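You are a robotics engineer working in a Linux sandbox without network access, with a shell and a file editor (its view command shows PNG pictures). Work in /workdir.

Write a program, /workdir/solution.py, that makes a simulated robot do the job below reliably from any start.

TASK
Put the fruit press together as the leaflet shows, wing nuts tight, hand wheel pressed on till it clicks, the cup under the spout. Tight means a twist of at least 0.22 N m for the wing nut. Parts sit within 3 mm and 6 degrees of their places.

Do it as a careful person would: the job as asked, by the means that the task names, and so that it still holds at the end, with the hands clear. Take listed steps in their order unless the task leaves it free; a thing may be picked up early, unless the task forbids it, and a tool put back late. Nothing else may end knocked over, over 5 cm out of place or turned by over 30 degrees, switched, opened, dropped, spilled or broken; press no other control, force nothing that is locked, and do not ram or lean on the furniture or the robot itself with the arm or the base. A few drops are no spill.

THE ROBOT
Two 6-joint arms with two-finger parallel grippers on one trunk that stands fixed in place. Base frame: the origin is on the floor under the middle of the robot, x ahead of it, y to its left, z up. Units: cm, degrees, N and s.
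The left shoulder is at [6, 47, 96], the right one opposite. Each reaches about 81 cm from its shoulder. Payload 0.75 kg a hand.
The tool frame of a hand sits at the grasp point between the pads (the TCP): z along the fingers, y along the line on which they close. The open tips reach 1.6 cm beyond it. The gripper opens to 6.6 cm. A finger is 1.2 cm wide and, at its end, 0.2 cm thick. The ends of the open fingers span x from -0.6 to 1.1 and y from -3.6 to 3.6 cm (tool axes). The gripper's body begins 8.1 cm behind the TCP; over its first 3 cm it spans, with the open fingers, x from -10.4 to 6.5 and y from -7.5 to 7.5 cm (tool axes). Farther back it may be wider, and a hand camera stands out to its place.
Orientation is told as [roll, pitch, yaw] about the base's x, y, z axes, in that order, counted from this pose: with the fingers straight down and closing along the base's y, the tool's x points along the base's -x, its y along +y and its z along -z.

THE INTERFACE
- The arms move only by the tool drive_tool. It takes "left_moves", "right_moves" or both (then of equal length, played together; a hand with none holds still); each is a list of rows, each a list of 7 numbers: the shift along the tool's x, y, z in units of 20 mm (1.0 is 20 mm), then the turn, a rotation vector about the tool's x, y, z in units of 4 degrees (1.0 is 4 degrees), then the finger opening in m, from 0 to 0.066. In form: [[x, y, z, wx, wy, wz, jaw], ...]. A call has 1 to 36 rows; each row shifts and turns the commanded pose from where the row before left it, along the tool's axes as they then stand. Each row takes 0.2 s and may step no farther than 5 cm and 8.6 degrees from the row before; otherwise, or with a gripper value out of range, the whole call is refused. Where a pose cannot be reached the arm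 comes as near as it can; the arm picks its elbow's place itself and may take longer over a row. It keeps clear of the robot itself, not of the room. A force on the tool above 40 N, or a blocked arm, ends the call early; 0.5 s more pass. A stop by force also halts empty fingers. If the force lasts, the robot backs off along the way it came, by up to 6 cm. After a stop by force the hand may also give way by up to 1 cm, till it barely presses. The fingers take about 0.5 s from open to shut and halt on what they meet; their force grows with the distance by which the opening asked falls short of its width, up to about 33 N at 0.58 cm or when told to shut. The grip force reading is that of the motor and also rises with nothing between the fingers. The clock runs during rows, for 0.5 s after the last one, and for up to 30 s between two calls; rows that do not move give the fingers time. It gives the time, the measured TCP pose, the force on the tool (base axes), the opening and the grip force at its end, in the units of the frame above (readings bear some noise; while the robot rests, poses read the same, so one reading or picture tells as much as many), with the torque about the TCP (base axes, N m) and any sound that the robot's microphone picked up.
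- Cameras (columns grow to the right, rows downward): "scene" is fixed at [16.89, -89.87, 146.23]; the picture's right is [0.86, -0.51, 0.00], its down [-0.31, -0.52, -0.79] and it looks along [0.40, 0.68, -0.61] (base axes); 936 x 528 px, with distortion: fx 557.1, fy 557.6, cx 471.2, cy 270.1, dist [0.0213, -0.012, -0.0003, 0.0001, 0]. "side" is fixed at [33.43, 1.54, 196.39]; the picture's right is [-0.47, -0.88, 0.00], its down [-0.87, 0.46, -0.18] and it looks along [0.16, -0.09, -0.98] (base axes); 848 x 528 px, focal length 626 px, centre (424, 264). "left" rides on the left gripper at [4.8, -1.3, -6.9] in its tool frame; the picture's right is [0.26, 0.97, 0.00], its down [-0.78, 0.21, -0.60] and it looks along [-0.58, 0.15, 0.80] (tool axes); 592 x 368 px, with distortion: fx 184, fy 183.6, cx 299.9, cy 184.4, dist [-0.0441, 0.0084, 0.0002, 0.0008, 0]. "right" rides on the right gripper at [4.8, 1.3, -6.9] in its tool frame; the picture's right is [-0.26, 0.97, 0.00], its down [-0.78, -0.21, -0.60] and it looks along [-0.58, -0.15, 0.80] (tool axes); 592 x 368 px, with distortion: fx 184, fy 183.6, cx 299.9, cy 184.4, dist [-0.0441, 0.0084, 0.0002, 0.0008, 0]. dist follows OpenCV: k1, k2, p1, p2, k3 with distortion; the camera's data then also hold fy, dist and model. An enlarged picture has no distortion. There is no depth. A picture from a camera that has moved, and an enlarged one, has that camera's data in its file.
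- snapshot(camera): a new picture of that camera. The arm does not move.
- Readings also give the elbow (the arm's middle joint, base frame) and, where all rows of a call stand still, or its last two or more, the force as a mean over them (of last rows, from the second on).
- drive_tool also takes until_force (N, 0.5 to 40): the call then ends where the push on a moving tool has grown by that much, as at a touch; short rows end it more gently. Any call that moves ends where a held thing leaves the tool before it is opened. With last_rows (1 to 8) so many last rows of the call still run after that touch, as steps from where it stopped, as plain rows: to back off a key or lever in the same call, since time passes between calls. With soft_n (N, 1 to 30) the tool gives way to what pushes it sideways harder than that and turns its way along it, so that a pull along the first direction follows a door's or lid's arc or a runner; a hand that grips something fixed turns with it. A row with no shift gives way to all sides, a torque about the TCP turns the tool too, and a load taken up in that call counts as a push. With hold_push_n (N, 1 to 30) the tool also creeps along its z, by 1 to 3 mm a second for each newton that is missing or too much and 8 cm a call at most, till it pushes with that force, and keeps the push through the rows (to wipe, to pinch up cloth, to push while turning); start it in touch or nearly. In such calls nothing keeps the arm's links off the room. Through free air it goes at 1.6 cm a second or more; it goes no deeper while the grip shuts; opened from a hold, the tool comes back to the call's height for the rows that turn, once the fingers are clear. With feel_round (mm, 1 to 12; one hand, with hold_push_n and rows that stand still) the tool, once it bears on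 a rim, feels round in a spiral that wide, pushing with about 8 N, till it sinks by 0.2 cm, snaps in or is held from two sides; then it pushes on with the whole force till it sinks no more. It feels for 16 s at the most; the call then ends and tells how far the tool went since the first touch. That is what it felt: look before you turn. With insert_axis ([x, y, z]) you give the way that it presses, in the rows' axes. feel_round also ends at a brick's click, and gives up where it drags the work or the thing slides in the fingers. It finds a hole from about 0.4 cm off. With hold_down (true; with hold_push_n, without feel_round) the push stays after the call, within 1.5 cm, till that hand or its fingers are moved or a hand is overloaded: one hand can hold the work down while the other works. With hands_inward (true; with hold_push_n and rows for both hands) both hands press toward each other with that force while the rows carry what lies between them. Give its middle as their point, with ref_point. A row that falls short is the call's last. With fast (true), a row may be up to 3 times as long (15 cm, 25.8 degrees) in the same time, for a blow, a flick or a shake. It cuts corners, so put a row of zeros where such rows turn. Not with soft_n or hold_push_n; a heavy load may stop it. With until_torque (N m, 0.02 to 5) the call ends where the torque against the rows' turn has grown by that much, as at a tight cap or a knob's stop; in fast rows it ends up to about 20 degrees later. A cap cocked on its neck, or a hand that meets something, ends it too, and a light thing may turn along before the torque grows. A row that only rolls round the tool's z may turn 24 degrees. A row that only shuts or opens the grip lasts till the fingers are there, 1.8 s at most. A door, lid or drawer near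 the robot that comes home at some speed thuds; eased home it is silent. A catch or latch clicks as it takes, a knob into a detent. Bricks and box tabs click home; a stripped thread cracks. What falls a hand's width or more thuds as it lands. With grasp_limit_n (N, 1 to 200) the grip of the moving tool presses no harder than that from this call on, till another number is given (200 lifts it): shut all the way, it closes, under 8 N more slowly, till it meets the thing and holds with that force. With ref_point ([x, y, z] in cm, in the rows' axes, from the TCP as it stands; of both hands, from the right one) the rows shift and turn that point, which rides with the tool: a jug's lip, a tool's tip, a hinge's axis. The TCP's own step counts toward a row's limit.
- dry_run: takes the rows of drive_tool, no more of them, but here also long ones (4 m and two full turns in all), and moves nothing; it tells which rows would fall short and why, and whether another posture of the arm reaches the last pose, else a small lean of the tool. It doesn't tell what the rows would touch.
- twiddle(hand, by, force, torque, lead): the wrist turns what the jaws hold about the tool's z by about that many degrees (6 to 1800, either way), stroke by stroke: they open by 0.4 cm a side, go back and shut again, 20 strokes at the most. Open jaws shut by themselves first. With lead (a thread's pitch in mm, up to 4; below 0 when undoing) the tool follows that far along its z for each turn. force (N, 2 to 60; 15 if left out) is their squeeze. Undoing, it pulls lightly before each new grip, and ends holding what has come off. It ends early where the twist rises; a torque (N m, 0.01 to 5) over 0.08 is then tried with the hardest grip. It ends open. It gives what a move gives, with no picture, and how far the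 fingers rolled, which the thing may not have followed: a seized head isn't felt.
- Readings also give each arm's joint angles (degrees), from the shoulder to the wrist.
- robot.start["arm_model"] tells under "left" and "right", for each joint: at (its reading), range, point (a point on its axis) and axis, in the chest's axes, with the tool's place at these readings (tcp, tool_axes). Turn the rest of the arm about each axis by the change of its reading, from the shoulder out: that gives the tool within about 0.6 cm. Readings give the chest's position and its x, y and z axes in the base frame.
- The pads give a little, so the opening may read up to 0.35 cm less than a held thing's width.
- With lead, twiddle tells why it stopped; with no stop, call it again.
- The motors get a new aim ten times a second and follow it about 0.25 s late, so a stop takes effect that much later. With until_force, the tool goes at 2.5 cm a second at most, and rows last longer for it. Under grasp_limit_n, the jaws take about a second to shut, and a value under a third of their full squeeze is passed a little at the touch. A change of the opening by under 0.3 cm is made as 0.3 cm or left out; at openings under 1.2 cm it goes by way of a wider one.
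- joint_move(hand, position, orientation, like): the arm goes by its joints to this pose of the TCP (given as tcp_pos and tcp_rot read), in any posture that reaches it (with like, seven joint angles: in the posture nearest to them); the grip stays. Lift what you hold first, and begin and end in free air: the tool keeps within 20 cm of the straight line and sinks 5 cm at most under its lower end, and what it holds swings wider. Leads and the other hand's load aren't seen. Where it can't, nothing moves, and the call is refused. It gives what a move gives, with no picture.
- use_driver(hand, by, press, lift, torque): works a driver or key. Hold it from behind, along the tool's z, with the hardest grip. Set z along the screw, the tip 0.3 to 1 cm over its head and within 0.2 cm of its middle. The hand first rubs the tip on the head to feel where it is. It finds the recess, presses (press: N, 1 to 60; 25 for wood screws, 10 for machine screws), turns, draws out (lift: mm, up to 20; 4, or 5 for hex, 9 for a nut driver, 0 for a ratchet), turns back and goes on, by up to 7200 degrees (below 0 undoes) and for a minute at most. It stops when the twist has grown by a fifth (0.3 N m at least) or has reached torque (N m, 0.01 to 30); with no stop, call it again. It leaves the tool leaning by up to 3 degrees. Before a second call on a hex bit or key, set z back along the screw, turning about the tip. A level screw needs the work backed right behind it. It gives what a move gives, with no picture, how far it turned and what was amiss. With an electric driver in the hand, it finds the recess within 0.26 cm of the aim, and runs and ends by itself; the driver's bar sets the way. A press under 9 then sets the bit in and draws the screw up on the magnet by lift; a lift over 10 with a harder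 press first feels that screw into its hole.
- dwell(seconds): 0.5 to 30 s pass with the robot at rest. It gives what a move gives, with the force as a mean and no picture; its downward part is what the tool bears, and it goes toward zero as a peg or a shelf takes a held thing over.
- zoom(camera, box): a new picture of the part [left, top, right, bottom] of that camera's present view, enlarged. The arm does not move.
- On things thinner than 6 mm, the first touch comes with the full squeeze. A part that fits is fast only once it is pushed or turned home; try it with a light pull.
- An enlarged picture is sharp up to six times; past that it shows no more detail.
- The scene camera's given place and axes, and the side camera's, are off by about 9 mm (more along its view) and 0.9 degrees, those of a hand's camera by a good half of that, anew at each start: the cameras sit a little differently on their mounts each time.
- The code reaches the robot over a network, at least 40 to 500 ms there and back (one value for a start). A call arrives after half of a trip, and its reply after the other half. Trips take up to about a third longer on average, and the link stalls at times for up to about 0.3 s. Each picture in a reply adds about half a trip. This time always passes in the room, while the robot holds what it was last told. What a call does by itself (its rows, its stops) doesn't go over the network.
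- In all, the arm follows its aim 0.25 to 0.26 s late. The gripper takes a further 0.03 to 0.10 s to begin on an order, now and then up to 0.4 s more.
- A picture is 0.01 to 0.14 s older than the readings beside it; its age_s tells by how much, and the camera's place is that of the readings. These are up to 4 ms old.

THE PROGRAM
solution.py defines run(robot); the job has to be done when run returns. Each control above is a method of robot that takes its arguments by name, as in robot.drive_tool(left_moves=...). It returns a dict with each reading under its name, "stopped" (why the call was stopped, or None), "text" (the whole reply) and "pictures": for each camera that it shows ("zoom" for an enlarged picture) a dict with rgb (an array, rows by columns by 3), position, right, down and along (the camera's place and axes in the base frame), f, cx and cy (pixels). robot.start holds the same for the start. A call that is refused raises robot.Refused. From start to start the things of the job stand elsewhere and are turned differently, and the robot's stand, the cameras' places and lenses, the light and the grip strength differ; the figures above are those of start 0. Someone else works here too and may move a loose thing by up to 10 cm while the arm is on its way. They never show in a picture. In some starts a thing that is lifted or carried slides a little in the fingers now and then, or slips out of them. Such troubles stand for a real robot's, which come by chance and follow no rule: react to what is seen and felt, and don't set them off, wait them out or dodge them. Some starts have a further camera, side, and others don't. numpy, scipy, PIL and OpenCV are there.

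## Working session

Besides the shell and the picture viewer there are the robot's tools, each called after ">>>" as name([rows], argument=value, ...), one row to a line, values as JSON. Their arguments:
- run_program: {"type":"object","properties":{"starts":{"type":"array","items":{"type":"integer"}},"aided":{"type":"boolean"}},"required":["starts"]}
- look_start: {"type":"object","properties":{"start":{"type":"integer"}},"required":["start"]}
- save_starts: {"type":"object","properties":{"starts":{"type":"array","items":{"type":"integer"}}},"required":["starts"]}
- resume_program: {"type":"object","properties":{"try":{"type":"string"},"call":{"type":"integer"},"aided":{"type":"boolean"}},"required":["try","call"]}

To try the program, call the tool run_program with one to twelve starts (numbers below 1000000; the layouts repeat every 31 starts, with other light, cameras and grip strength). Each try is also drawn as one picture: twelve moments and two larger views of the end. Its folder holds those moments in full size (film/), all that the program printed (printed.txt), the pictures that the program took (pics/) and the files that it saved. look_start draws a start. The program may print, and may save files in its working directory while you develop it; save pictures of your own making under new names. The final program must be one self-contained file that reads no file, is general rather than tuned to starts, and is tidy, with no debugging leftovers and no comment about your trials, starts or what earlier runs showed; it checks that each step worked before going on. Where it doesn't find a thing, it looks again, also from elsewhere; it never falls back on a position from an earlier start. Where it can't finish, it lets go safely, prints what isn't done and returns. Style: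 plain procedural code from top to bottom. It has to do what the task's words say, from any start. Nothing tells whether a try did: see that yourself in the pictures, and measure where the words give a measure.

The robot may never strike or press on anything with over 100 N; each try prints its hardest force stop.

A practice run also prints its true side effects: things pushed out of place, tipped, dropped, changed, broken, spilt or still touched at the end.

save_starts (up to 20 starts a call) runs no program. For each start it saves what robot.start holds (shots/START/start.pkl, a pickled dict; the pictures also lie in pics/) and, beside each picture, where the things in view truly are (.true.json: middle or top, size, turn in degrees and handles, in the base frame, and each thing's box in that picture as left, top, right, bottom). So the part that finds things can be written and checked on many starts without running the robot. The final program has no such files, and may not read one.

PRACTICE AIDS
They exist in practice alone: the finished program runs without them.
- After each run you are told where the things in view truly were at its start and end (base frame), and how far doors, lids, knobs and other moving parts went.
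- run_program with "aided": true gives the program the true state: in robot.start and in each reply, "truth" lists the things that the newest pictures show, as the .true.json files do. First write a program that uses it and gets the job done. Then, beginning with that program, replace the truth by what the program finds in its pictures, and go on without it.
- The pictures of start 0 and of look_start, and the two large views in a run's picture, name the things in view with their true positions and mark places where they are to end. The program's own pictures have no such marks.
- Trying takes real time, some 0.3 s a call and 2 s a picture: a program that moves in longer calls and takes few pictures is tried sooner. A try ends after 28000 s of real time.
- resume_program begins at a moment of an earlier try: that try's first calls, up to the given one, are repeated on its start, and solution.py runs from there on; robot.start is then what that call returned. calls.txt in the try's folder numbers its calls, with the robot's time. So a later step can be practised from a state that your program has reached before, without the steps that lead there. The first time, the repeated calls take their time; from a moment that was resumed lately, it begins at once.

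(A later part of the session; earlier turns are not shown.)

```bash
cd /workdir/dev; cat src/h_*.py
```

```text
# ---------------------------------------------------------------- choosing grips and ways

PARK = np.array([0.0, -40, 110, 0, 70, 0])
NEUTRAL = np.array([0.0, 0, 90, 0, 0, 0])
PAD_X_OFFSET = 0.38
TIGHT, ROOMY, LEAST_SPARE = 0.12, 1.8, 0.5


def grips(point, width, tilts, azimuth=0.0, depth=0.8, cost=0.0, spare=1.4, floor=-9.0):
    """Tool poses in a part's frame that close along its y (turned by azimuth), with the camera below or above."""
    found = []
    for tilt in tilts:
        for side in (0, 180):
            R = turns(2, azimuth) @ turns(1, 180 - tilt) @ turns(2, side)
            T = pose(R, point - R @ [PAD_X_OFFSET, 0, depth])
            T[2, 3] += max(floor - apply(T, [(-0.11, 0, 1.6), (0.85, 0, 1.6)])[:, 2].min(), 0)
            found.append(Record(T=T, width=width, opening=min(width + spare, 6.6), cost=cost + abs(tilt) / 45))
    return found


TILTS = (0, 12, 24, 33, 42, 50, 58, 66, 74, 82, 90)
ROUND = [at(yaw=a) for a in range(0, 360, 12)]
HALVES = [at(), at(yaw=180)]
STRAINER.alike, STRAINER.grips = ROUND, grips([0, 0, 2.25], 1.58, TILTS[:9], depth=0.9, spare=2)
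HOOP.alike, HOOP.grips = ROUND, grips([0, 5.68, 0.7], 1.84, range(-56, 57, 8), depth=1.05, floor=0.35)
WHEEL.alike = [at(yaw=a) for a in range(0, 360, 90)]
WHEEL.grips = [g for a in range(0, 90, 10) for g in grips([0, 0, 1.9], 2.6, TILTS[:8], a, 1.0, spare=2)]
CUP.alike, CUP.grips = ROUND, grips([0, 0, 2.2], 5.2, TILTS[2:9], depth=0.9)
SLEEVE.alike = ROUND + [at(z=SLEEVE_LENGTH) @ pose(turns(0, 180)) @ T for T in ROUND]
SLEEVE.grips = grips([0, 0, 4.8], 2.0, TILTS, depth=0.7, spare=2)
YOKE.alike = HALVES
YOKE.grips = [g for a in range(0, 180, 15) for g in grips([0, 0, 7.8], 1.26, TILTS[4:], a, 0.7, spare=2.4) +
              grips([0, 0, 10.0], 0.94, TILTS[-2:], a, 0.9, 2, 2.4)]
STAVE.alike = HALVES + [at(z=STAVE_LENGTH) @ pose(turns(0, 180)) @ T for T in HALVES]
STAVE.grips = (grips([0, 0, 7.8], 1.0, TILTS, depth=0.6) + grips([-0.8, 0, 8.3], 1.0, TILTS[1:], depth=1.0, cost=1) +
               grips([0, 0, 8.0], 2.8, TILTS, 90, 0.9, 0.5, 1.2) + grips([0, 0, 8.5], 2.8, TILTS[2:], 90, 1.2, 1.2, 1.2) +
               grips([-1.05, 0, 8.4], 1.0, TILTS[3:], depth=1.2, cost=2.5) +
               [g for skew in (-27, -19, 19, 27) for g in grips([0, 0, 8.4], 2.85, TILTS[6:], 90 + skew, 1.15, abs(skew) / 7, 1.2)])
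NUT.alike = HALVES
NUT.level_grips = grips([0, 0, 1.5], 3.6, [90], 90, 1.15)[:1]
NUT.grips = NUT.level_grips + grips([0, 0, 1.5], 3.6, (0, 20, 40, 55, 70, 80, 90, 100, 110, 125, 140), 90, 1.15)


def spot(places, path, costs=0.0, **traits):
    """Where a part stands or is to stand: poses that will do, and the shifts that lead out of there."""
    places = np.array(places)
    usual = dict(homes=places, rim=0.0, anchor=world.base, arms=world.arms, grips=None, company=[], finish=None)
    where = Record(places=places, path=np.array(path, float), costs=costs + np.zeros(len(places)), known={}, **{**usual, **traits})
    where.origin = place(where.anchor)
    return where


def resting_spot(kind, T):
    return spot([T @ S for S in kind.alike], [Z * 1.2, Z * 3.2])


def room():
    T = at(*place(world.base)[:2, 3], TABLE)
    return [(TABLE_TOP, T), (WALL, T), (TRUNK, np.eye(4))]


def strain(arm, q):
    """How awkward postures are; infinite for those that the arm can't take."""
    q = q - world.x[arm.error]
    cost = (np.maximum(42 - q[..., 2], 0) / 8 + np.maximum(28 - np.abs(q[..., 4]), 0) / 8 + (q[..., 3] / 100) ** 2 +
            (q[..., 5] / 130) ** 2 + np.maximum(q[..., 4] - 105, 0) / 8 + np.maximum(q[..., 1] - 65, 0) / 2)
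    return np.where(allowed(q) & (np.abs(q[..., 4]) > 5), cost, np.inf)


def joints_for(arm, T, near=NEUTRAL):
    return backward(arm, shifted(T, -world.x[arm.stand]), near)


def tool_at(arm, q):
    return shifted(forward(arm, q), world.x[arm.stand])


def room_left(arm, q, opening, others):
    """The clearance of the fingers, or that of the rest of the arm less what it needs on top."""
    shapes = arm_shapes(arm, q, opening)
    if abs(q[4]) > 70 and clearance(shapes[2:3], scenery(shapes[4:5]), 1.0) < 0.5:
        return -1.0
    least = clearance(shapes[:1], others, 1.0)
    return clearance(shapes[1:5], others, least + 0.5) - 0.5 if least > 0 else least


def reaches(where, arm, grip):
    """Tool poses, postures and their costs for each of the spot's poses."""
    key = 'reach', arm.name, id(grip)
    if key not in where.known:
        tools = where.places @ grip.T
        Q = joints_for(arm, tools)
        costs = where.costs + strain(arm, Q)
        if costs.min() < np.inf:
            out = joints_for(arm, shifted(tools, where.path[-1]), Q)
            costs[~allowed(out - world.x[arm.error]) | (np.abs(out - Q).max(1) > 60)] = np.inf
        where.known[key] = tools, Q, costs
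    return where.known[key]


def stance_at(thing, where, arm, grip):
    """The best posture in which the arm has that grip on the thing at the spot and can get away, or None."""
    key = arm.name, id(grip)
    if key not in where.known:
        around = shapes_of([t for t in world.things if t is not thing and not t.hand]) + room() + where.company
        others, best = scenery(around), Record(cost=np.inf)
        tools, Q, costs = reaches(where, arm, grip)
        for k in np.argsort(costs)[:72]:
            if costs[k] >= best.cost - 0.3:
                break
            least = room_left(arm, Q[k], grip.width + LEAST_SPARE, others)
            for shift in where.path:
                if least > TIGHT:
                    least = min(least, room_left(arm, joints_for(arm, shifted(tools[k], shift), Q[k]), grip.width, others))
            if least <= TIGHT:
                continue
            wide = room_left(arm, Q[k], grip.opening, others) > TIGHT
            opening = grip.opening if wide else grip.width + LEAST_SPARE
            tight, way = way_out(arm, Q[k], opening, scenery(around + [(thing.kind, where.places[k])]), least)
            cost = costs[k] + 3 * (1 - tight) ** 2 + 1.5 * (not wide)
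            if tight > TIGHT and cost < best.cost - 0.2:
                best = Record(cost=cost, q=Q[k], index=k, way=way, opening=opening, spot=where)
        where.known[key] = best if best.cost < np.inf else None
    return where.known[key]


def way_out(arm, q, opening, others, least):
    """The roomiest way for the open hand to draw back, and its clearance."""
    T, best = tool_at(arm, q), (0.0, Z)
    for way in (-T[:3, 2], unit(Z - T[:3, 2]), Z):
        back = joints_for(arm, shifted(T, np.outer([0, 1.5, 3, 4.5], way)), q)
        tight = least if allowed(back - world.x[arm.error]).all() and np.abs(back - q).max() < 35 else 0
        for posture in back:
            if tight > TIGHT:
                tight = min(tight, room_left(arm, posture, opening, others) + 0.1)
        if tight > best[0] + 0.05:
            best = tight, way * 4.5
        if tight > min(least - 0.1, 0.5):
            break
    return best


def choices(thing, spots, limit=np.inf, count=1, arms=None):
    """The best few pairs of arm and grip that serve at all of the spots, best first."""
    bounds = [(grip.cost + sum(reaches(where, arm, grip)[2].min() for where in spots), arm, grip)
              for arm in arms or spots[0].arms for grip in spots[0].grips or thing.kind.grips]
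    found = []
    for bound, arm, grip in sorted(bounds, key=lambda b: b[0]):
        if bound >= (found[count - 1].cost - 0.5 if len(found) >= count else limit):
            break
        if all(stance_at(thing, where, arm, grip) for where in spots):
            stances = [stance_at(thing, where, arm, grip) for where in spots]
            found.append(Record(cost=grip.cost + sum(stance.cost for stance in stances), thing=thing,
                                arm=arm, grip=grip, put=stances[0], take=stances[-1]))
            found.sort(key=lambda move: move.cost)
    return found[:count]


def best_move(thing, spots, limit=np.inf):
    """The move from the last of the spots to the first; its cost is infinite if there is none."""
    return (choices(thing, spots, limit) or [Record(cost=np.inf)])[0]


def free_places(thing, *wishes):
    """Empty places on the table for the thing, sorted by how well one of the moves in each list of wishes serves there."""
    kind, press = thing.kind, place(world.base)[:3, 3]
    grid = np.array([(x, y, TABLE) for x in np.arange(press[0] - 22, press[0] + 16, 2) for y in np.arange(-44, 45, 2)])
    shapes = shapes_of([t for t in world.things if t is not thing and not t.hand])
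    space = np.min([distance(m, apply(inverse(T), grid + Z * z)) for m, T in shapes for z in (0.3, 2.5, 6)], 0)
    space = np.minimum(space, grid[:, 0] - press[0] + 25) - min(np.abs(np.r_[kind.low[:2], kind.high[:2]]))
    grid, space = grid[space > 1.5], space[space > 1.5]
    yaws = [0] if len(kind.alike) >= len(ROUND) else range(0, 360 if kind is NUT else 180, 20)
    places = np.vstack([pose(turns(2, np.full(len(grid), yaw)), grid) for yaw in yaws]) @ kind.rests[0]
    costs = np.tile(8 / space, len(yaws))
    for moves in wishes:
        tools = [places[:, None] @ np.array(kind.alike) @ move.grip.T for move in moves]
        costs = costs + np.min([move.cost + strain(move.arm, joints_for(move.arm, T)).min(1) for move, T in zip(moves, tools)], 0)
    others = scenery(shapes)
    while costs.min() < np.inf:
        T = places[costs.argmin()]
        costs[(norm(places[:, :3, 3] - T[:3, 3]) < 4.5) & (norm(places[:, :3, 0] - T[:3, 0]) < 0.4)] = np.inf
        if clearance([(kind, T)], others, 1.3) > 1.2:
            yield resting_spot(kind, T)


def next_move(things, target):
    """The move that takes one of the things to the target, or else to a place on the table from where one does."""
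    sources = [(thing, resting_spot(thing.kind, place(thing))) for thing in things]
    best = Record(cost=np.inf)
    for thing, source in sources:
        best = min(best, best_move(thing, [target, source], best.cost), key=lambda move: move.cost)
    puts = choices(things[0], [target])
    if puts and best.cost > puts[0].cost + 8:
        puts, cost = choices(things[0], [target], count=5), best.cost
        for thing, source in sorted(sources, key=lambda s: best_move(s[0], s[1:]).cost)[:2]:
            takes = [move for arm in world.arms for move in choices(thing, [source], count=6, arms=[arm])]
            for stop in islice(free_places(thing, puts, takes), 12 if cost < np.inf else 60) if takes else []:
                second = best_move(thing, [target, stop], cost - 6)
                first = best_move(thing, [stop, source], cost - 5 - second.cost) if second.cost < cost else second
                if first.cost + second.cost + 4 < cost:
                    best, cost = first, first.cost + second.cost + 4
                if cost < puts[0].cost + 9:
                    return best
    if best.cost == np.inf:
        raise Setback(f'no arm can bring the {things[0].kind.name} to its place')
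    return best


def moving_shapes(arm, q):
    shapes = arm_shapes(arm, q, arm.opening)
    return shapes[:5] + ([(arm.held.kind, tool_at(arm, q) @ own_pose(arm.held))] if arm.held else [])


def hindrances(arm):
    other = world.arms[arm is world.arms[0]]
    return scenery(shapes_of([t for t in world.things if t is not arm.held]) + room() +
                   arm_shapes(other, true_joints(other), other.opening))


def raised(arm, q, height):
    """The posture with the tool at least that high, drawn in as far as the arm's length calls for."""
    T = tool_at(arm, q)
    T[2, 3] = max(T[2, 3], height)
    wrist = T[:3, 3] - T[:3, 2] * HAND - arm.shoulder
    excess = norm(wrist[:2]) - np.sqrt(max(59.0 ** 2 - wrist[2] ** 2, 100))
    T[:2, 3] -= unit(wrist[:2]) * max(excess, 0)
    return joints_for(arm, T, q)


def open_air(arm, start, others):
    """The nearest posture well clear of everything that the tool can go to in a straight line."""
    T, least = tool_at(arm, start), clearance(moving_shapes(arm, start), others, ROOMY)
    inward = unit((arm.shoulder - T[:3, 3]) * [1, 1, 0])
    ways = [Z, -T[:3, 2], Z - T[:3, 2], 3 * Z + inward, Z + inward] + [apply(at(yaw=a), inward + Z / 2) for a in range(0, 360, 40)]
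    best, cost = start, 12 * (ROOMY - least)
    for way in ways:
        q, worst = start, least
        for length in np.arange(1.0, min(cost, 14)):
            last, q = q, joints_for(arm, shifted(T, unit(way) * length), q)
            room = clearance(moving_shapes(arm, q), others, ROOMY)
            worst = min(worst, room)
            if not allowed(q - world.x[arm.error]) or np.abs(q - last).max() > 25 or worst < min(least - 0.15, 0.5):
                break
            if length + 12 * (ROOMY - room) + 8 * (least - worst) < cost:
                best, cost = q, length + 12 * (ROOMY - room) + 8 * (least - worst)
    return best


def route(arm, start, goal, others):
    """Postures that lead from start to goal clear of everything, or None."""
    ends = [(tool_at(arm, q)[:3, 3], clearance(moving_shapes(arm, q), others, 2.0)) for q in (start, goal)]

    def passable(a, b, margin):
        steps = 2 + int(np.abs(b - a) @ [1.2, 1.2, 0.9, 0.4, 0.5, 0.2] / 2.5)
        for q in np.linspace(a, b, steps + 1)[1:][world.random.permutation(steps)]:
            tcp = tool_at(arm, q)[:3, 3]
            need = min([margin] + [least - 0.4 + 0.06 * margin * norm(tcp - p) for p, least in ends])
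            if not allowed(q - world.x[arm.error]) or clearance(moving_shapes(arm, q), others, margin) < need:
                return False
        return True

    ways = [[]] + [[raised(arm, start, z), raised(arm, goal, z)] for z in (88, 94, 100, 106, 112, 118)]
    for via in [PARK] + list((start + goal) / 2 + world.random.normal(size=(12, 6)) * 20 + [0, -25, 15, 0, 0, 0]):
        ways += [[raised(arm, start, z), via, raised(arm, goal, z)] for z in (0, 100, 112)]
    for margin in (2.5, 1.2):
        for way in ways:
            stops = [start] + way + [goal]
            if all(passable(a, b, margin) for a, b in zip(stops, stops[1:])):
                return [b for a, b in zip(stops, stops[1:]) if np.abs(b - a).max() > 0.01]
    return None


# ---------------------------------------------------------------- where the parts belong

def seat(home, alike, rim, path=None, askew=((0, 0, 0, 0, 0),), anchor=None, **traits):
    """The spot of a part whose home lies that far under a rim. Rows of askew hold a rise, a turn and their cost."""
    anchor = anchor or world.base
    home = place(anchor) @ home
    return spot([home @ pose(rot(row[1:4]), Z * row[0]) @ S for row in askew for S in alike], path or [Z * (rim + 0.6) / 2, Z * (rim + 0.6)],
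                np.repeat([row[4] for row in askew], len(alike)), homes=[home @ S for _ in askew for S in alike], rim=rim, anchor=anchor, **traits)


def pocket_seat(k, company=()):
    askew = [(up, x, y, yaw, 1.7 * up + (abs(x) + abs(y) + abs(yaw)) / 2) for up in (0, 0.8)
             for x in (0, -4, 4) for y in (0, -4, 4, -8, 8)[:5 if up else 3] for yaw in (0, -4, 4)]
    return seat(pocket(k), HALVES, POCKET_TOP - TRAY_FLOOR, askew=askew, company=[(STAVE, place(world.base) @ pocket(j)) for j in company if j != k])


def pocket(k):
    return at(yaw=18 + 36 * k) @ at(POCKET_RADIUS, 0, TRAY_FLOOR, 90)


def pocket_order(stave):
    """Far pockets come first, in the order in which their staves hinder each other least."""
    @lru_cache(maxsize=None)
    def effort(k, neighbours):
        return min(best_move(stave, [pocket_seat(k, neighbours)], 18).cost, 40) ** 2

    def total(order):
        return sum(effort(k, frozenset(order[:i]) & {(k + 1) % 10, (k - 1) % 10}) for i, k in enumerate(order))

    return min(permutations((0, 9, 1, 8)), key=total) + (2, 7, 3, 6, 4, 5)
```

```bash
cd /workdir/dev; cat src/i_*.py src/j_*.py
```

```text
# ---------------------------------------------------------------- moving the arms
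# The joints are soft: a command has to lead its joint by the sag and, the way it moves, by the friction.

def call(control, **arguments):
    try:
        reply = getattr(world.robot, control)(**arguments)
    except world.robot.Refused:
        raise Setback('the robot refused a move')
    for arm in world.arms:
        q = read_joints(arm, reply)
        loosen(arm, np.abs(q - arm.q))
        arm.q, arm.opening = q, reply[arm.name + '_finger_gap']
    return reply


def sag_and_friction(arm, q):
    T = forward(arm, q)
    r = norm((T[:3, 3] - 14 * T[:3, 2] - arm.shoulder)[:2])
    return np.array([0, -0.024 * r, -0.7, 0, -0.15, 0]), np.array([0.25, 0.0145 * r, 0.45, 0.3, 0.35, 0.3])


def follow_up(arm, aim, reply):
    """Note the new command. After a stop the robot has set its own, which is known only roughly."""
    arm.aim, arm.astray = (arm.q, True) if reply['stopped'] else (aim, arm.astray)
    thing = arm.held
    if thing and (arm.opening < 0.28 or 'left the tool' in (reply['stopped'] or '')):
        lose(thing)
        raise Setback(f'the {thing.kind.name} slipped out of the fingers')


def swing_to(arm, aim):
    """Go by the joints; this also makes the command known exactly."""
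    T = forward(arm, aim)
    angles = Rotation.from_matrix(T[:3, :3] @ FINGERS_DOWN).as_euler('xyz', degrees=True)
    reply = call('joint_move', hand=arm.name, position=T[:3, 3].tolist(), orientation=angles.tolist(),
                 like=np.insert(aim * arm.mirror, 2, 0).tolist())
    arm.astray = False
    follow_up(arm, aim, reply)


def drive(arm, aims, may_stop=False, **options):
    """Send the command through these postures, a row for each."""
    aims = np.clip(aims, LOWEST - LEEWAY, HIGHEST + LEEWAY)
    poses = forward(arm, np.vstack([arm.aim, aims]))
    rows = [[*step[:3, 3] / 2, *rotvec(step[:3, :3]) / 4, arm.jaw / 100] for step in inverse(poses[:-1]) @ poses[1:]]
    reply = call('drive_tool', **{arm.name + '_moves': np.array(rows).tolist()}, **options)
    follow_up(arm, aims[-1], reply)
    if reply['stopped'] and not may_stop:
        raise Setback('the arm met something on its way')
    return reply


def aims_for(arm, postures):
    """The commands that bring the joints through these true postures."""
    last = true_joints(arm)
    unseen, aims = last - arm.q - arm.bias, []
    lead = arm.aim - arm.q - arm.bias - sag_and_friction(arm, arm.q)[0]
    for q in postures:
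        sag, friction = sag_and_friction(arm, q)
        lead = np.clip(lead + 4 * (q - last), -friction, friction)
        aims.append(q - unseen + sag + lead)
        last = q
    return np.array(aims)


def run_up(arm, goal, way):
    """Draw back along way and come to the goal afresh, so that every joint's friction acts the same each time."""
    q = joints_for(arm, goal, true_joints(arm))
    back = joints_for(arm, shifted(goal, way), q) - q
    back = np.where(back < 0, -1, 1) * np.maximum(np.abs(back), 0.2)
    sag, friction = sag_and_friction(arm, q)
    aim, lead = q - true_joints(arm) + arm.q + sag + arm.bias, -np.sign(back) * friction
    drive(arm, [aim + back * share - lead for share in (0.7, 1, 1)] + [aim + back * share + lead for share in np.linspace(1, 0, 6)])


def learn(arm, miss, point):
    """Correct the commands for a miss of that point of the hand."""
    J = about(jacobian(arm, arm.q), point - tool_pose(arm)[:3, 3]) * np.array([[5], [5], [5], [1], [1], [1]])
    arm.bias = np.clip(arm.bias + np.linalg.solve(J.T @ J + 0.05 * np.eye(6), J.T @ (miss * [5, 5, 5, 1, 1, 1])), -3, 3)


def rest(arm):
    drive(arm, [arm.q + sag_and_friction(arm, arm.q)[0] + arm.bias] * 2)


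def postures_to(arm, goals, pace):
    """Postures along straight lines through the tool poses, at most pace apart."""
    q, T, postures = true_joints(arm), tool_pose(arm), []
    for goal in goals:
        step = gap(T, goal)
        n = 1 + int(max(norm(step[:3]) / pace, norm(step[3:]) / 4))
        for k in range(n):
            q = joints_for(arm, nudged(T, step * (k + 1) / n), q)
            postures.append(q)
        T = goal
    return postures


def follow(arm, postures):
    aims = aims_for(arm, postures)
    for some in np.array_split(aims, 1 + (len(aims) - 1) // 36):
        drive(arm, some)


def glide(arm, *goals, pace=0.5):
    follow(arm, postures_to(arm, goals, pace))


def set_jaws(arm, opening, **options):
    arm.jaw = opening
    drive(arm, [arm.q + sag_and_friction(arm, arm.q)[0] + arm.bias] * 3, **options)


def sweep(arm, stops):
    """Go through the postures by the joints, easing into and out of each."""
    postures = [true_joints(arm)]
    for stop in stops:
        path = np.linspace(postures[-1], stop, 41)
        steps = np.array([gap(A, B) for A, B in zip(forward(arm, path[:-1]), forward(arm, path[1:]))])
        length = np.r_[0, np.cumsum(np.max([norm(steps[:, :3]) / 4.2, norm(steps[:, 3:]) / 7.2, np.abs(np.diff(path, axis=0)).max(1) / 12], 0))]
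        n = int(length[-1]) + 3
        shares = np.cumsum(np.minimum(np.minimum(np.arange(n), np.arange(n)[::-1]) * 0.4 + 0.3, 1))
        postures += [path[0] + (stop - path[0]) * np.interp(s / shares[-1] * length[-1], length, np.linspace(0, 1, 41)) for s in shares]
    arm.bias = np.zeros(6)
    follow(arm, postures[1:])
    if np.abs(true_joints(arm) - stops[-1]).max() > 20:
        arm.aim, arm.astray = arm.q, True
        raise Setback('the arm took another posture')


def travel(arm, goal):
    """Take the arm out into the open, and on to the open air next to the goal."""
    others = hindrances(arm)
    start = open_air(arm, true_joints(arm), others)
    stops = route(arm, start, open_air(arm, goal, others), others)
    if stops is None:
        raise Setback('there is no free way for the arm')
    if np.abs(start - true_joints(arm)).max() > 0.01:
        glide(arm, tool_at(arm, start), pace=0.8)
    if arm.astray:
        with suppress(Setback):
            swing_to(arm, np.clip(arm.q + sag_and_friction(arm, arm.q)[0], LOWEST, HIGHEST))
    if stops:
        sweep(arm, stops)


def other_arm(arm):
    return world.arms[arm is world.arms[0]]


def park(arm):
    if np.abs(arm.q - PARK).max() > 5:
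        travel(arm, PARK + world.x[arm.error])


# ---------------------------------------------------------------- looking

OUTLOOKS = np.array([[10.0, -19, 102, 0, 107, -48], [17, -1, 87, 0, 107, -58], [56, 10, 58, 0, 91, 21], [50, -12, 89, 0, 79, 11]])
LOOSE_PARTS = [YOKE, WHEEL, HOOP, STRAINER, CUP, NUT, NUT, SLEEVE, SLEEVE]


def take_view(camera, points=None):
    """A new picture, enlarged round the points if there are any."""
    if points is None:
        picture = world.robot.snapshot(camera=camera.name)['pictures'][camera.name]
    else:
        size = camera.lens.size
        uv = np.clip(project(camera.lens, apply(inverse(place(camera)), points)), 0, size)
        extent = size * np.clip(np.max(np.ptp(uv, axis=0) / size), 1 / 6, 1)
        corner = np.clip((uv.min(0) + uv.max(0) - extent) / 2, 0, size - extent)
        picture = world.robot.zoom(camera=camera.name, box=np.r_[corner, corner + extent].round().tolist())['pictures']['zoom']
    world.P[camera.slot, camera.slot] += np.diag(np.repeat([0.004, 0.015] if camera.hand else [0.01, 0.003], 3) ** 2)
    return make_view(camera, picture)


def fit(thing, view, least=0.45):
    """Measure the thing and believe the result if its edges agree; None if the view does not show it."""
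    found = measure(thing, view)
    if found and found.count > 30:
        if found.quality > least and found.surprise < 7:
            believe(found)
            return True
        return False


def ball(centre, radius):
    return centre + radius * np.vstack([np.eye(3), -np.eye(3)])


def outline(kind, T, margin=1.15):
    return apply(T, kind.middle + (kind.skin[::7] - kind.middle) * margin)


def shows(camera, thing, stance=None):
    """How many of the thing's marks the camera sees, counted up to a hundred."""
    return len(visible_marks(thing, camera, camera.lens, stance or present_stance(), 100)[0])


def look(thing, landmarks, points, cameras, play):
    """Measure the thing and the landmarks round the points, allowing it that play if it does not fit at once.
    Tells whether it is there, or None if no camera sees its place."""
    views = [take_view(camera, points) for camera in cameras if shows(camera, thing) > 35]
    for view in views:
        for landmark in landmarks:
            fit(landmark, view)
    verdicts = [fit(thing, view) for view in views]
    if verdicts.count(False) > verdicts.count(True):
        doubt(thing, play)
        verdicts = [fit(thing, view, 0.52) for view in views]
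    return verdicts.count(True) >= verdicts.count(False) if any(verdict is not None for verdict in verdicts) else None


def fixed_cameras():
    return [camera for camera in world.cameras if not camera.hand]


def sees(camera, points, stance=None, but=None):
    """The share of the points that lie in the camera's open view."""
    stance = stance or present_stance()
    C = place(camera, stance)
    return np.mean(in_picture(camera.lens, apply(inverse(C), points)) & ~hidden_by(screens(camera, stance, but), C[:3, 3], points))


def watch(arm, points, but=None, across=np.zeros(3)):
    """Take the hand to where its camera has the points in open view, if possible looking across that direction."""
    centre, size = points.mean(0), norm(points - points.mean(0)).max()
    azimuth, dip, roll, far = [g.ravel() for g in np.meshgrid(range(0, 360, 20), (10, 25, 40, 55, 70, 85), range(0, 360, 45), (15, 23, 34))]
    sight = turns(2, azimuth) @ turns(1, 90 + dip)
    R = sight @ turns(2, roll) @ turns(1, 18)
    Q = joints_for(arm, pose(R, centre - sight[:, :, 2] * (far + size)[:, None] - R @ arm.camera.T[:3, 3]))
    costs = strain(arm, Q) + norm(Q - arm.q) / 150 + far / 12 + 4 * (sight[:, :, 2] @ across) ** 2 + (not across.any()) * (85 - dip) / 40
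    others, best = hindrances(arm), (np.inf, None)
    for k in np.argsort(costs)[:300]:
        if costs[k] < best[0] and clearance(moving_shapes(arm, Q[k]), others, 4.0) > 3.5:
            seen = sees(arm.camera, points, {**present_stance(), arm.name: (Q[k] - world.x[arm.error], arm.opening)}, but)
            if seen > 0.4 and costs[k] + 8 * (1 - seen) < best[0]:
                best = costs[k] + 8 * (1 - seen), Q[k]
    if best[1] is not None:
        travel(arm, best[1])
        rest(arm)
    return best[1] is not None


def free_arms(point):
    return sorted([arm for arm in world.arms if not arm.held], key=lambda arm: norm(point - arm.shoulder))


def find(thing, views, area=WORK_AREA, ways=1):
    """Search the views for the thing and look closer at what may be it. If it is there, it joins the world's things."""
    kind = thing.kind
    for T, score in search(kind, views, area, ways):
        if score < 0.35:
            break
        frame, spots = ball(apply(T, kind.middle), kind.radius + 2.5), apply(T, kind.spots)
        cameras = [camera for camera in world.cameras if sees(camera, spots) > 0.7]
        cameras = cameras or [arm.camera for arm in free_arms(T[:3, 3])[:1] if watch(arm, spots)]
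        close = [take_view(camera, frame) for camera in cameras]
        T, score = search(kind, close or views, T[:2, 3] + [[-3, -3], [3, 3]], ways)[0]
        before = world.x, world.P.copy()
        reseat(thing, T, STANDING)
        world.things.append(thing)
        verdicts = [fit(thing, view, 0.42) for view in close or views]
        if score > 0.55 and verdicts.count(True) >= max(verdicts.count(False), 1):
            return True
        world.things.pop()
        world.x, world.P = before
    return False


def overview(move):
    """Pictures of the whole table from the fixed cameras and from several postures of each free arm."""
    views = [take_view(camera) for camera in fixed_cameras()]
    for arm in free_arms(np.zeros(3)):
        for q in OUTLOOKS * arm.mirror:
            move(arm, q)
            views.append(take_view(arm.camera))
            fit(arm.fingers, views[-1])
        move(arm, PARK)
    return views


def locate(thing):
    """Find a lost thing: near where it was, then from other sides, then anywhere."""
    centre, ways = thing.T[:3, 3], len(thing.kind.rests)
    ground = at(*centre[:2], TABLE + 1)
    area, frame = centre[:2] + [[-14, -14], [14, 14]], apply(ground, ring(13 + thing.kind.radius / 2, 0))
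    patch, views = apply(ground, ring(4, 0) + ring(10, 0)), []
    for arm in [None] + free_arms(centre) if centre.any() else []:
        if arm is None or watch(arm, patch):
            views += [take_view(camera, frame) for camera in world.cameras if sees(camera, patch) > 0.2]
            if find(thing, views, area, ways):
                return True
    for arm in free_arms(centre):
        park(arm)
    return find(thing, overview(travel), WORK_AREA, ways)


def add_thing(kind, T, sigma):
    world.things.append(new_thing(kind, T, sigma))
    return world.things[-1]


def find_base(views):
    guesses = sorted([search(BASE, [view])[0] + (view,) for view in views], key=lambda guess: -guess[1])
    world.base = add_thing(BASE, guesses[0][0], [6, 6, 0.02, 0.1, 0.1, 8])
    if sum(bool(fit(world.base, view, 0.4)) for _, _, view in guesses) < 2:
        raise Setback('the press was not found')


def survey():
    """Look over the table from all sides and find the press and its parts."""
    for arm in world.arms:
        swing_to(arm, (arm.q + PARK) / 2)
        swing_to(arm, PARK)
    views = overview(swing_to)
    find_base(views)
    press = place(world.base)[:2, 3]
    T, score = search(LEAFLET, views, press + [[12, -25], [32, 25]])[0]
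    add_thing(LEAFLET, T if score > 0.6 else at(press[0] + 18, press[1], TABLE), STANDING)
    for kind in [FULL_RACK] * 2 + LOOSE_PARTS:
        thing = new_thing(kind, np.eye(4), STANDING)
        if find(thing, views):
            for view in views if kind is not NUT else []:
                fit(thing, view, 0.5)
            if kind is FULL_RACK:
                thing.kind = RACK
                for slot in RACK_SLOTS:
                    add_thing(STAVE, place(thing) @ slot, [0.3, 0.3, 0.03, 1, 1, 2])
        else:
            reseat(thing, np.eye(4), STANDING)
            world.lost.append(thing)
```

```bash
cd /workdir/dev; cat src/k_*.py src/l_*.py src/m_*.py
```

```text
# ---------------------------------------------------------------- taking and setting parts

SLIDING = np.array([0.15, 0.02, 0.15, 0.4, 3, 0.4])
SHIFTING = np.array([0.5, 0.5, 0.1, 1, 1, 6])
SETTLING = np.array([0.1, 0.1, 0.1, 2, 2, 4])


def near(arm, T, way, posture):
    travel(arm, joints_for(arm, shifted(T, way), posture))
    rest(arm)


def settle(arm, goal, point, way, tolerance):
    """Come along way until the point (in the tool's frame) lies where the tool pose goal puts it."""
    for _ in range(5):
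        run_up(arm, goal, way)
        miss = gap(tool_pose(arm) @ at(*point), goal @ at(*point))
        learn(arm, 0.85 * miss, apply(goal, point))
        if norm(miss[:3]) < tolerance:
            break


def grasp_pose(move):
    return place(move.thing) @ move.thing.kind.alike[move.take.index] @ move.grip.T


def look_at_fingers(arm, thing, play):
    """Measure a thing at or between the fingers, with the fixed cameras if the hand's own does not show it."""
    points = np.vstack([outline(thing.kind, place(thing)), ball(tool_pose(arm)[:3, 3], 2.5)])
    seen = look(thing, [arm.fingers], points, [arm.camera], play)
    second = seen or look(thing, [arm.fingers], points, fixed_cameras(), play)
    return seen if second is None else second


def hold(arm, thing, grip):
    """The jaws have shut: the thing now lies between the pads, squared to them."""
    T = inverse(tool_pose(arm)) @ place(thing)
    slip = inverse(grip) @ inverse(T)
    reseat(thing, pose(rot(rotvec(slip[:3, :3]) * [1, 0, 1]), slip[:3, 3] * Y) @ T, np.zeros(6), arm)
    doubt(thing, [0.15, 0.06, 0.15, 1.5, 3, 1.5])
    arm.held, thing.seated = thing, False


def fetch(move):
    arm, thing, way = move.arm, move.thing, move.take.way
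    planned = place(thing)
    set_jaws(arm, move.take.opening)
    near(arm, grasp_pose(move), way, move.take.q)
    for share in (0.6, 0):
        if look_at_fingers(arm, thing, SHIFTING) is False:
            lose(thing)
            raise Setback(f'the {thing.kind.name} is not where it was')
        if norm(gap(planned, place(thing))[:3]) > 2:
            raise Setback(f'the {thing.kind.name} has shifted')
        glide(arm, *[shifted(grasp_pose(move), way * part) for part in ((1, 0.75) if share else (0.2,))])
        settle(arm, shifted(grasp_pose(move), way * share), np.zeros(3), way * 0.15, 0.3 if share else 0.2)
    set_jaws(arm, 0, grasp_limit_n=200)
    if abs(arm.opening - move.grip.width + 0.15) > 0.4:
        set_jaws(arm, move.take.opening)
        glide(arm, shifted(tool_pose(arm), way))
        lose(thing)
        raise Setback(f'the fingers missed the {thing.kind.name}')
    hold(arm, thing, thing.kind.alike[move.take.index] @ move.grip.T)
    start = tool_pose(arm)
    glide(arm, *[shifted(start, shift) for shift in move.take.spot.path])
    look_at_fingers(arm, thing, 3 * SLIDING)


def goal_of(move, shift=0.0, home=False):
    """Where the part is to be let go, or to come to rest, as things are now known."""
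    where = move.put.spot
    T = (where.homes if home else where.places)[move.put.index] @ inverse(move.thing.kind.alike[move.take.index])
    return shifted(place(where.anchor) @ inverse(where.origin) @ T, shift)


def tool_for(move, shift=0.0):
    return goal_of(move, shift) @ inverse(own_pose(move.thing))


def foot_of(move):
    """The middle of the held part's underside, in the tool's frame."""
    return apply(own_pose(move.thing) @ move.thing.kind.alike[move.take.index], np.zeros(3))


def miss_of(move):
    """The shift from the held part's foot to its goal."""
    return apply(tool_for(move), foot_of(move)) - apply(tool_pose(move.arm), foot_of(move))


def landmarks(where):
    return [world.base] + [thing for thing in world.things if thing.kind is YOKE and thing.seated]


def look_at_seat(move, entry, cameras):
    thing, where = move.thing, move.put.spot
    rest(move.arm)
    doubt(thing, SLIDING / 2)
    points = np.vstack([outline(thing.kind, place(thing)), ball(apply(tool_for(move, Z * entry), foot_of(move)), 4)])
    return look(thing, landmarks(where), points, cameras, 3 * SLIDING)


def second_look(move, entry):
    """Look at the part and its seat with the other hand's camera, across the holding hand's line of sight."""
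    helper, mouth = other_arm(move.arm), apply(tool_for(move, Z * entry), foot_of(move))
    across = unit((mouth - place(move.arm.camera)[:3, 3]) * [1, 1, 0])
    if watch(helper, ball(mouth + Z, 1.5), move.thing, across):
        look_at_seat(move, entry, [helper.camera])
        park(helper)


def peck(move, entry, scatter):
    """Dab the part at the rim, righting the aim each time, until it dips in."""
    arm = move.arm
    for k in range(5):
        aside = scatter * np.array([np.cos(2.5 * k), np.sin(2.5 * k), 0]) * (k > 0)
        run_up(arm, tool_for(move, Z * (entry - 0.6) + aside), Z * 1.2)
        miss = miss_of(move)
        if -miss[2] < entry - 0.25 or entry < 0.5 and norm(miss[:2] + aside[:2]) < 0.08:
            return True
        learn(arm, np.r_[0.8 * (miss + aside)[:2], np.zeros(4)], apply(tool_pose(arm), foot_of(move)))
    return False


def lower(move):
    """Take the part down until it stands or sticks."""
    for push in (0.4, 1.0, 1.6):
        glide(move.arm, tool_for(move, -Z * push))
        if miss_of(move)[2] > -0.3:
            break


def thread_in(move, entry):
    """Bring the part from just over its rim down into its seat."""
    arm, where = move.arm, move.put.spot
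    for attempt in range(4):
        settle(arm, tool_for(move, Z * (entry + 0.6)), foot_of(move), Z * 0.8, 0.3)
        look_at_seat(move, entry, [arm.camera] + fixed_cameras())
        if attempt == 1:
            second_look(move, entry)
        settle(arm, tool_for(move, Z * (entry + 0.4)), foot_of(move), Z * 0.8 * bool(entry) + Z * 0.3 * (not entry), 0.15)
        if not entry or peck(move, entry, 0.06 * attempt):
            lower(move)
            if -miss_of(move)[2] < max(entry / 2, 0.4) and (not where.finish or where.finish(move)):
                return
        glide(arm, shifted(tool_pose(arm), Z * (entry + 0.8 + miss_of(move)[2])))
    raise Setback(f'the {move.thing.kind.name} did not go in')


def let_go(move):
    arm, thing = move.arm, move.thing
    rest(arm)
    reseat(thing, goal_of(move, home=True), SETTLING)
    arm.held = None
    set_jaws(arm, move.put.opening)
    run_back(arm, move.put.way)


def run_back(arm, way):
    glide(arm, shifted(tool_pose(arm), way))
    rest(arm)


def deliver(move, exact=True):
    """Carry the held part to its spot and leave it there."""
    arm, thing, where = move.arm, move.thing, move.put.spot
    entry = where.rim - (goal_of(move) - goal_of(move, home=True))[2, 3]
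    near(arm, tool_for(move), where.path[-1] + Z, move.put.q)
    doubt(thing, SLIDING)
    look_at_seat(move, entry, [arm.camera])
    q = joints_for(arm, tool_for(move), move.put.q)
    if exact and (not allowed(q - world.x[arm.error], 1) or room_left(arm, q, arm.opening, hindrances(arm)) < -0.15):
        raise Setback(f'the {thing.kind.name} sits badly in the fingers')
    glide(arm, *[tool_for(move, shift) for shift in [where.path[-1] + Z, *where.path[::-1]] if norm(shift) > entry + 1])
    if exact:
        thread_in(move, entry)
    else:
        settle(arm, tool_for(move, Z * 0.6), foot_of(move), Z * 0.8, 0.25)
        lower(move)
    let_go(move)


def put_aside(arm):
    """Set down on a free place of the table what the hand holds."""
    thing = arm.held
    grip = Record(T=inverse(own_pose(thing)), width=arm.opening + 0.1, opening=min(arm.opening + 1.6, 6.6))
    move = Record(thing=thing, arm=arm, grip=grip, cost=0.0, take=Record(index=0))
    for stop in islice(free_places(thing, [move]), 80):
        move.put = stance_at(thing, stop, arm, grip)
        if move.put:
            return deliver(move, False)
    raise Setback(f'there is no place to put down the {thing.kind.name}')


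def inspect(thing, play):
    """Look at a thing that has been let go, from elsewhere too if it does not show. It is lost if it is not there."""
    points, marks = outline(thing.kind, place(thing), 1.6), [world.base]
    seen = look(thing, marks, points, world.cameras, play)
    for arm in free_arms(points[0]):
        if not seen and watch(arm, points[::5], thing):
            seen = look(thing, marks, points, [arm.camera], play)
    if seen is False:
        lose(thing)
        raise Setback(f'the {thing.kind.name} is not where it was put')


# ---------------------------------------------------------------- wing nuts and hand wheel
# A nut is turned by the level hand, which swings about the post and takes a new grip for each stroke.

STIFFNESS = np.array([43, 265, 227, 10.4, 37, 10.4])
PILOT, PITCH, NUT_TRAVEL = 0.13, 0.125, 0.92
ENOUGH_TWIST, SLIPPING_TWIST = 0.42, 0.2


def post_top(side):
    return place(world.base) @ at(0, side * POST_Y, POST_TOP)


def level_tool(side, azimuth, height):
    """The tool that reaches past the post from that side, its pads that high over the post's top."""
    R = turns(2, azimuth + 180) @ turns(1, 90)
    return post_top(side) @ pose(R, Z * height - R @ [PAD_X_OFFSET, 0, -0.4])


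def azimuth_of(arm):
    return heading(place(world.base)[:3, :3].T @ -tool_pose(arm)[:3, 2]) % 360


def swing_range(arm, side):
    """The least and the greatest azimuth from which the level hand can work at the post."""
    others = scenery(shapes_of([t for t in world.things if t.kind is not NUT and not t.hand]) + room())
    middle, ends = heading(apply(inverse(post_top(side)), arm.shoulder)) % 360, []
    for sign in (-1, 1):
        reach, q = 0, NEUTRAL
        while reach < 66:
            q = joints_for(arm, level_tool(side, middle + sign * (reach + 2), 0.85), q)
            if strain(arm, q) == np.inf or room_left(arm, q, 5.2, others) < TIGHT:
                break
            reach += 2
        ends.append(middle + sign * reach)
    return ends


def nut_seat(side):
    arm = max(world.arms, key=lambda arm: np.ptp(swing_range(arm, side)) + side * arm.shoulder[1] / 4)
    low, high = swing_range(arm, side)
    return seat(at(0, side * POST_Y, POST_TOP - PILOT), [at(yaw=min(high - 8, low + 95) + 90)], PILOT, arms=[arm],
                grips=NUT.level_grips, finish=lambda move: start_thread(move, side, low))


def start_thread(move, side, low):
    """Turn the held nut on the post's tip, pressing lightly; a pull tells whether the thread has taken."""
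    arm, post = move.arm, post_top(side)
    start, turn = tool_pose(arm), azimuth_of(arm) - low - 4
    arc = [post @ at(z=-0.4, yaw=-a) @ inverse(post) @ start for a in np.linspace(0, turn, int(turn / 3))]
    glide(arm, *arc)
    down = tool_pose(arm)
    glide(arm, shifted(down, Z * 0.9))
    if tool_pose(arm)[2, 3] - down[2, 3] < 0.35:
        move.put.spot.homes = [post @ at(z=-PILOT, yaw=azimuth_of(arm) + 90)]
        move.put.way, move.put.opening = -4.5 * down[:3, 2], 5.2
        return True
    glide(arm, *[shifted(T, Z * 1.3) for T in arc[::-1]])
    return False


def swing(arm, side, azimuth, height, jaw, **options):
    """Swing the level hand about the post; tells the twist that the arm then reads."""
    start = azimuth_of(arm)
    n = int(abs(azimuth - start) / 7.2) + 3
    shares = np.cumsum(np.minimum(np.minimum(np.arange(n), np.arange(n)[::-1]) * 0.4 + 0.3, 1))
    postures = [true_joints(arm)]
    for share in shares / shares[-1]:
        postures.append(joints_for(arm, level_tool(side, start + (azimuth - start) * share, height), postures[-1]))
    arm.jaw = jaw
    return drive(arm, aims_for(arm, postures[1:]), True, **options)[arm.name + '_ft_torque'][2]


def tighten(arm, nut, side):
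    """Run the nut down stroke by stroke until the twist has grown well over that of the idle swing."""
    low, high = swing_range(arm, side)
    steps = np.linspace(high, low, 2 + int((high - low) / 22))[1:]
    height, turned, slips = place(nut)[2, 3] - post_top(side)[2, 3] + 1.7, 0.0, 0
    azimuth = np.clip(azimuth_of(arm), low, high)
    set_jaws(arm, 5.2)
    glide(arm, shifted(level_tool(side, azimuth, height), -3 * level_tool(side, azimuth, height)[:3, 2]), level_tool(side, azimuth, height))
    swing(arm, side, high, height, 5.2)
    idle = [[swing(arm, side, azimuth, height, 5.2)] for azimuth in steps]
    for _ in range(48):
        level = max(height - PITCH * turned / 360, 1.7 - NUT_TRAVEL)
        swing(arm, side, high, level, 5.2)
        learn(arm, 0.5 * gap(tool_pose(arm), level_tool(side, high, level)), apply(post_top(side), Z * level))
        arm.jaw = 0
        drive(arm, [arm.aim] * 5, True, grasp_limit_n=22)
        by_tips = arm.opening > 3.1
        for azimuth, readings in zip(steps, idle):
            readings.append(swing(arm, side, azimuth, level, 0, grasp_limit_n=200 if by_tips else 22))
            twist = readings[-1] - np.median(readings[:-1])
            if twist > (SLIPPING_TWIST if by_tips else ENOUGH_TWIST):
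                break
        turned += 180 if high - low > 112 else 90
        slips += by_tips and twist > SLIPPING_TWIST
        yaw = azimuth_of(arm) + 90 * (arm.opening > 3.1)
        set_jaws(arm, 5.2, may_stop=True, grasp_limit_n=200)
        if twist > ENOUGH_TWIST or slips > 3:
            break
    run_back(arm, -4.5 * tool_pose(arm)[:3, 2])
    reseat(nut, post_top(side) @ at(z=-NUT_TRAVEL, yaw=yaw), [0.05, 0.05, 0.25, 1, 1, 15])
    inspect(nut, [0, 0, 0.2, 0, 0, 40])
    if twist < SLIPPING_TWIST or (inverse(post_top(side)) @ place(nut))[2, 3] > 0.25 - NUT_TRAVEL:
        raise Setback('the wing nut is not tight on the beam')


def press_home(move):
    """Push the held wheel straight down, harder and harder, until it clicks."""
    arm = move.arm
    rest(arm)
    levers = np.degrees(about(jacobian(arm, arm.q), place(move.thing)[:3, 3] - tool_pose(arm)[:3, 3])[2]) / 100
    start, per_newton = arm.aim, -np.degrees(levers / STIFFNESS)
    for force in range(6, 49, 3):
        reply = drive(arm, [start + per_newton * f for f in (force - 3, force - 1.5, force, force)], True)
        clicked = 'snap' in reply['text'] or 'click' in reply['text']
        if clicked or reply['stopped']:
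            break
    drive(arm, np.linspace(arm.aim, start, 7), True)
    return clicked


# ---------------------------------------------------------------- the job

def check_table():
    """Loose things that the fixed cameras no longer show in their places count as lost."""
    views = [take_view(camera) for camera in fixed_cameras()]
    for thing in list(world.things):
        if not thing.seated and thing.kind not in (BASE, LEAFLET):
            fits = [found.quality for found in (measure(thing, view) for view in views) if found and found.count > 60]
            points = outline(thing.kind, place(thing), 1.6)
            if fits and max(fits) < 0.35 and look(thing, [], points, fixed_cameras(), SHIFTING) is False:
                lose(thing)


def loose(kind):
    return [thing for thing in world.things if thing.kind is kind and not thing.seated]


def tidy_up(kind):
    """Empty the hands and bring the knowledge of the table up to date."""
    for arm in world.arms:
        if arm.held:
            put_aside(arm)
    check_table()
    for thing in list(world.lost):
        if (thing.T[:3, 3].any() or thing.kind is kind and not loose(kind)):
            if locate(thing):
                world.lost = [other for other in world.lost if other is not thing]
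            else:
                reseat(thing, np.eye(4), STANDING)
    if not loose(kind):
        raise Setback(f'no {kind.name} was found')


def install(kind, seat_for):
    """Bring a part of that kind to its seat and see that it sits there."""
    for _ in range(8):
        try:
            tidy_up(kind)
            target = seat_for()
            askew = [thing for thing in loose(kind) if norm(place(thing)[:3, 3] - target.homes[0][:3, 3]) < 2.5]
            move = next_move(askew or loose(kind), target)
            park(other_arm(move.arm))
            fetch(move)
            deliver(move, move.put.spot is target)
            inspect(move.thing, 2.5 * SETTLING)
            off = gap(goal_of(move, home=True), place(move.thing))
            if move.put.spot is target:
                if norm(off[:3]) > 0.35 or norm(off[3:5]) > 5:
                    raise Setback(f'the {kind.name} sits askew')
                move.thing.seated = True
                return move
        except Setback as setback:
            print(f'trying again: {setback}')
    raise Setback(f'the {kind.name} could not be put in its place')


def fasten(side):
    move = install(NUT, lambda: nut_seat(side))
    for _ in range(3):
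        try:
            return tighten(move.arm, move.thing, side)
        except Setback as setback:
            print(f'trying again: {setback}')
    raise Setback('a wing nut could not be tightened')


def wheel_seat():
    yoke = next(thing for thing in world.things if thing.kind is YOKE)
    return seat(at(z=PIN_FOOT), WHEEL.alike, PIN_TOP - PIN_FOOT, anchor=yoke, finish=press_home)


def fill_pockets():
    order = pocket_order(loose(STAVE)[0])
    for k in order:
        install(STAVE, lambda: pocket_seat(k))


STEPS = [
    ('the strainer', lambda: install(STRAINER, lambda: seat(at(z=TRAY_FLOOR), ROUND, POCKET_TOP - TRAY_FLOOR))),
    ('the staves', fill_pockets),
    ('the hoop', lambda: install(HOOP, lambda: seat(at(z=13.45), ROUND, 1.08))),
    ('the left sleeve', lambda: install(SLEEVE, lambda: seat(at(0, POST_Y, COLUMN_TOP), ROUND, POST_TOP - COLUMN_TOP))),
    ('the right sleeve', lambda: install(SLEEVE, lambda: seat(at(0, -POST_Y, COLUMN_TOP), ROUND, POST_TOP - COLUMN_TOP))),
    ('the yoke', lambda: install(YOKE, lambda: seat(at(z=15.58, yaw=90), HALVES, 2.33))),
    ('the left wing nut', lambda: fasten(1)),
    ('the right wing nut', lambda: fasten(-1)),
    ('the hand wheel', lambda: install(WHEEL, wheel_seat)),
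    ('the cup', lambda: install(CUP, lambda: seat(at(PAD_X, 0, PAD_TOP), ROUND, 0, [Z * 0.45 - X * 2, Z * 0.45 - X * 4.5, Z * 3 - X * 5]))),
]


def run(robot):
    set_up(robot)
    left = list(STEPS)
    try:
        survey()
        while left:
            left[0][1]()
            del left[0]
    except Setback as setback:
        print(f'giving up: {setback}; not done: ' + ', '.join(name for name, _ in left))
    for arm in world.arms:
        with suppress(Setback):
            if arm.held:
                put_aside(arm)
        with suppress(Setback):
            park(arm)
```

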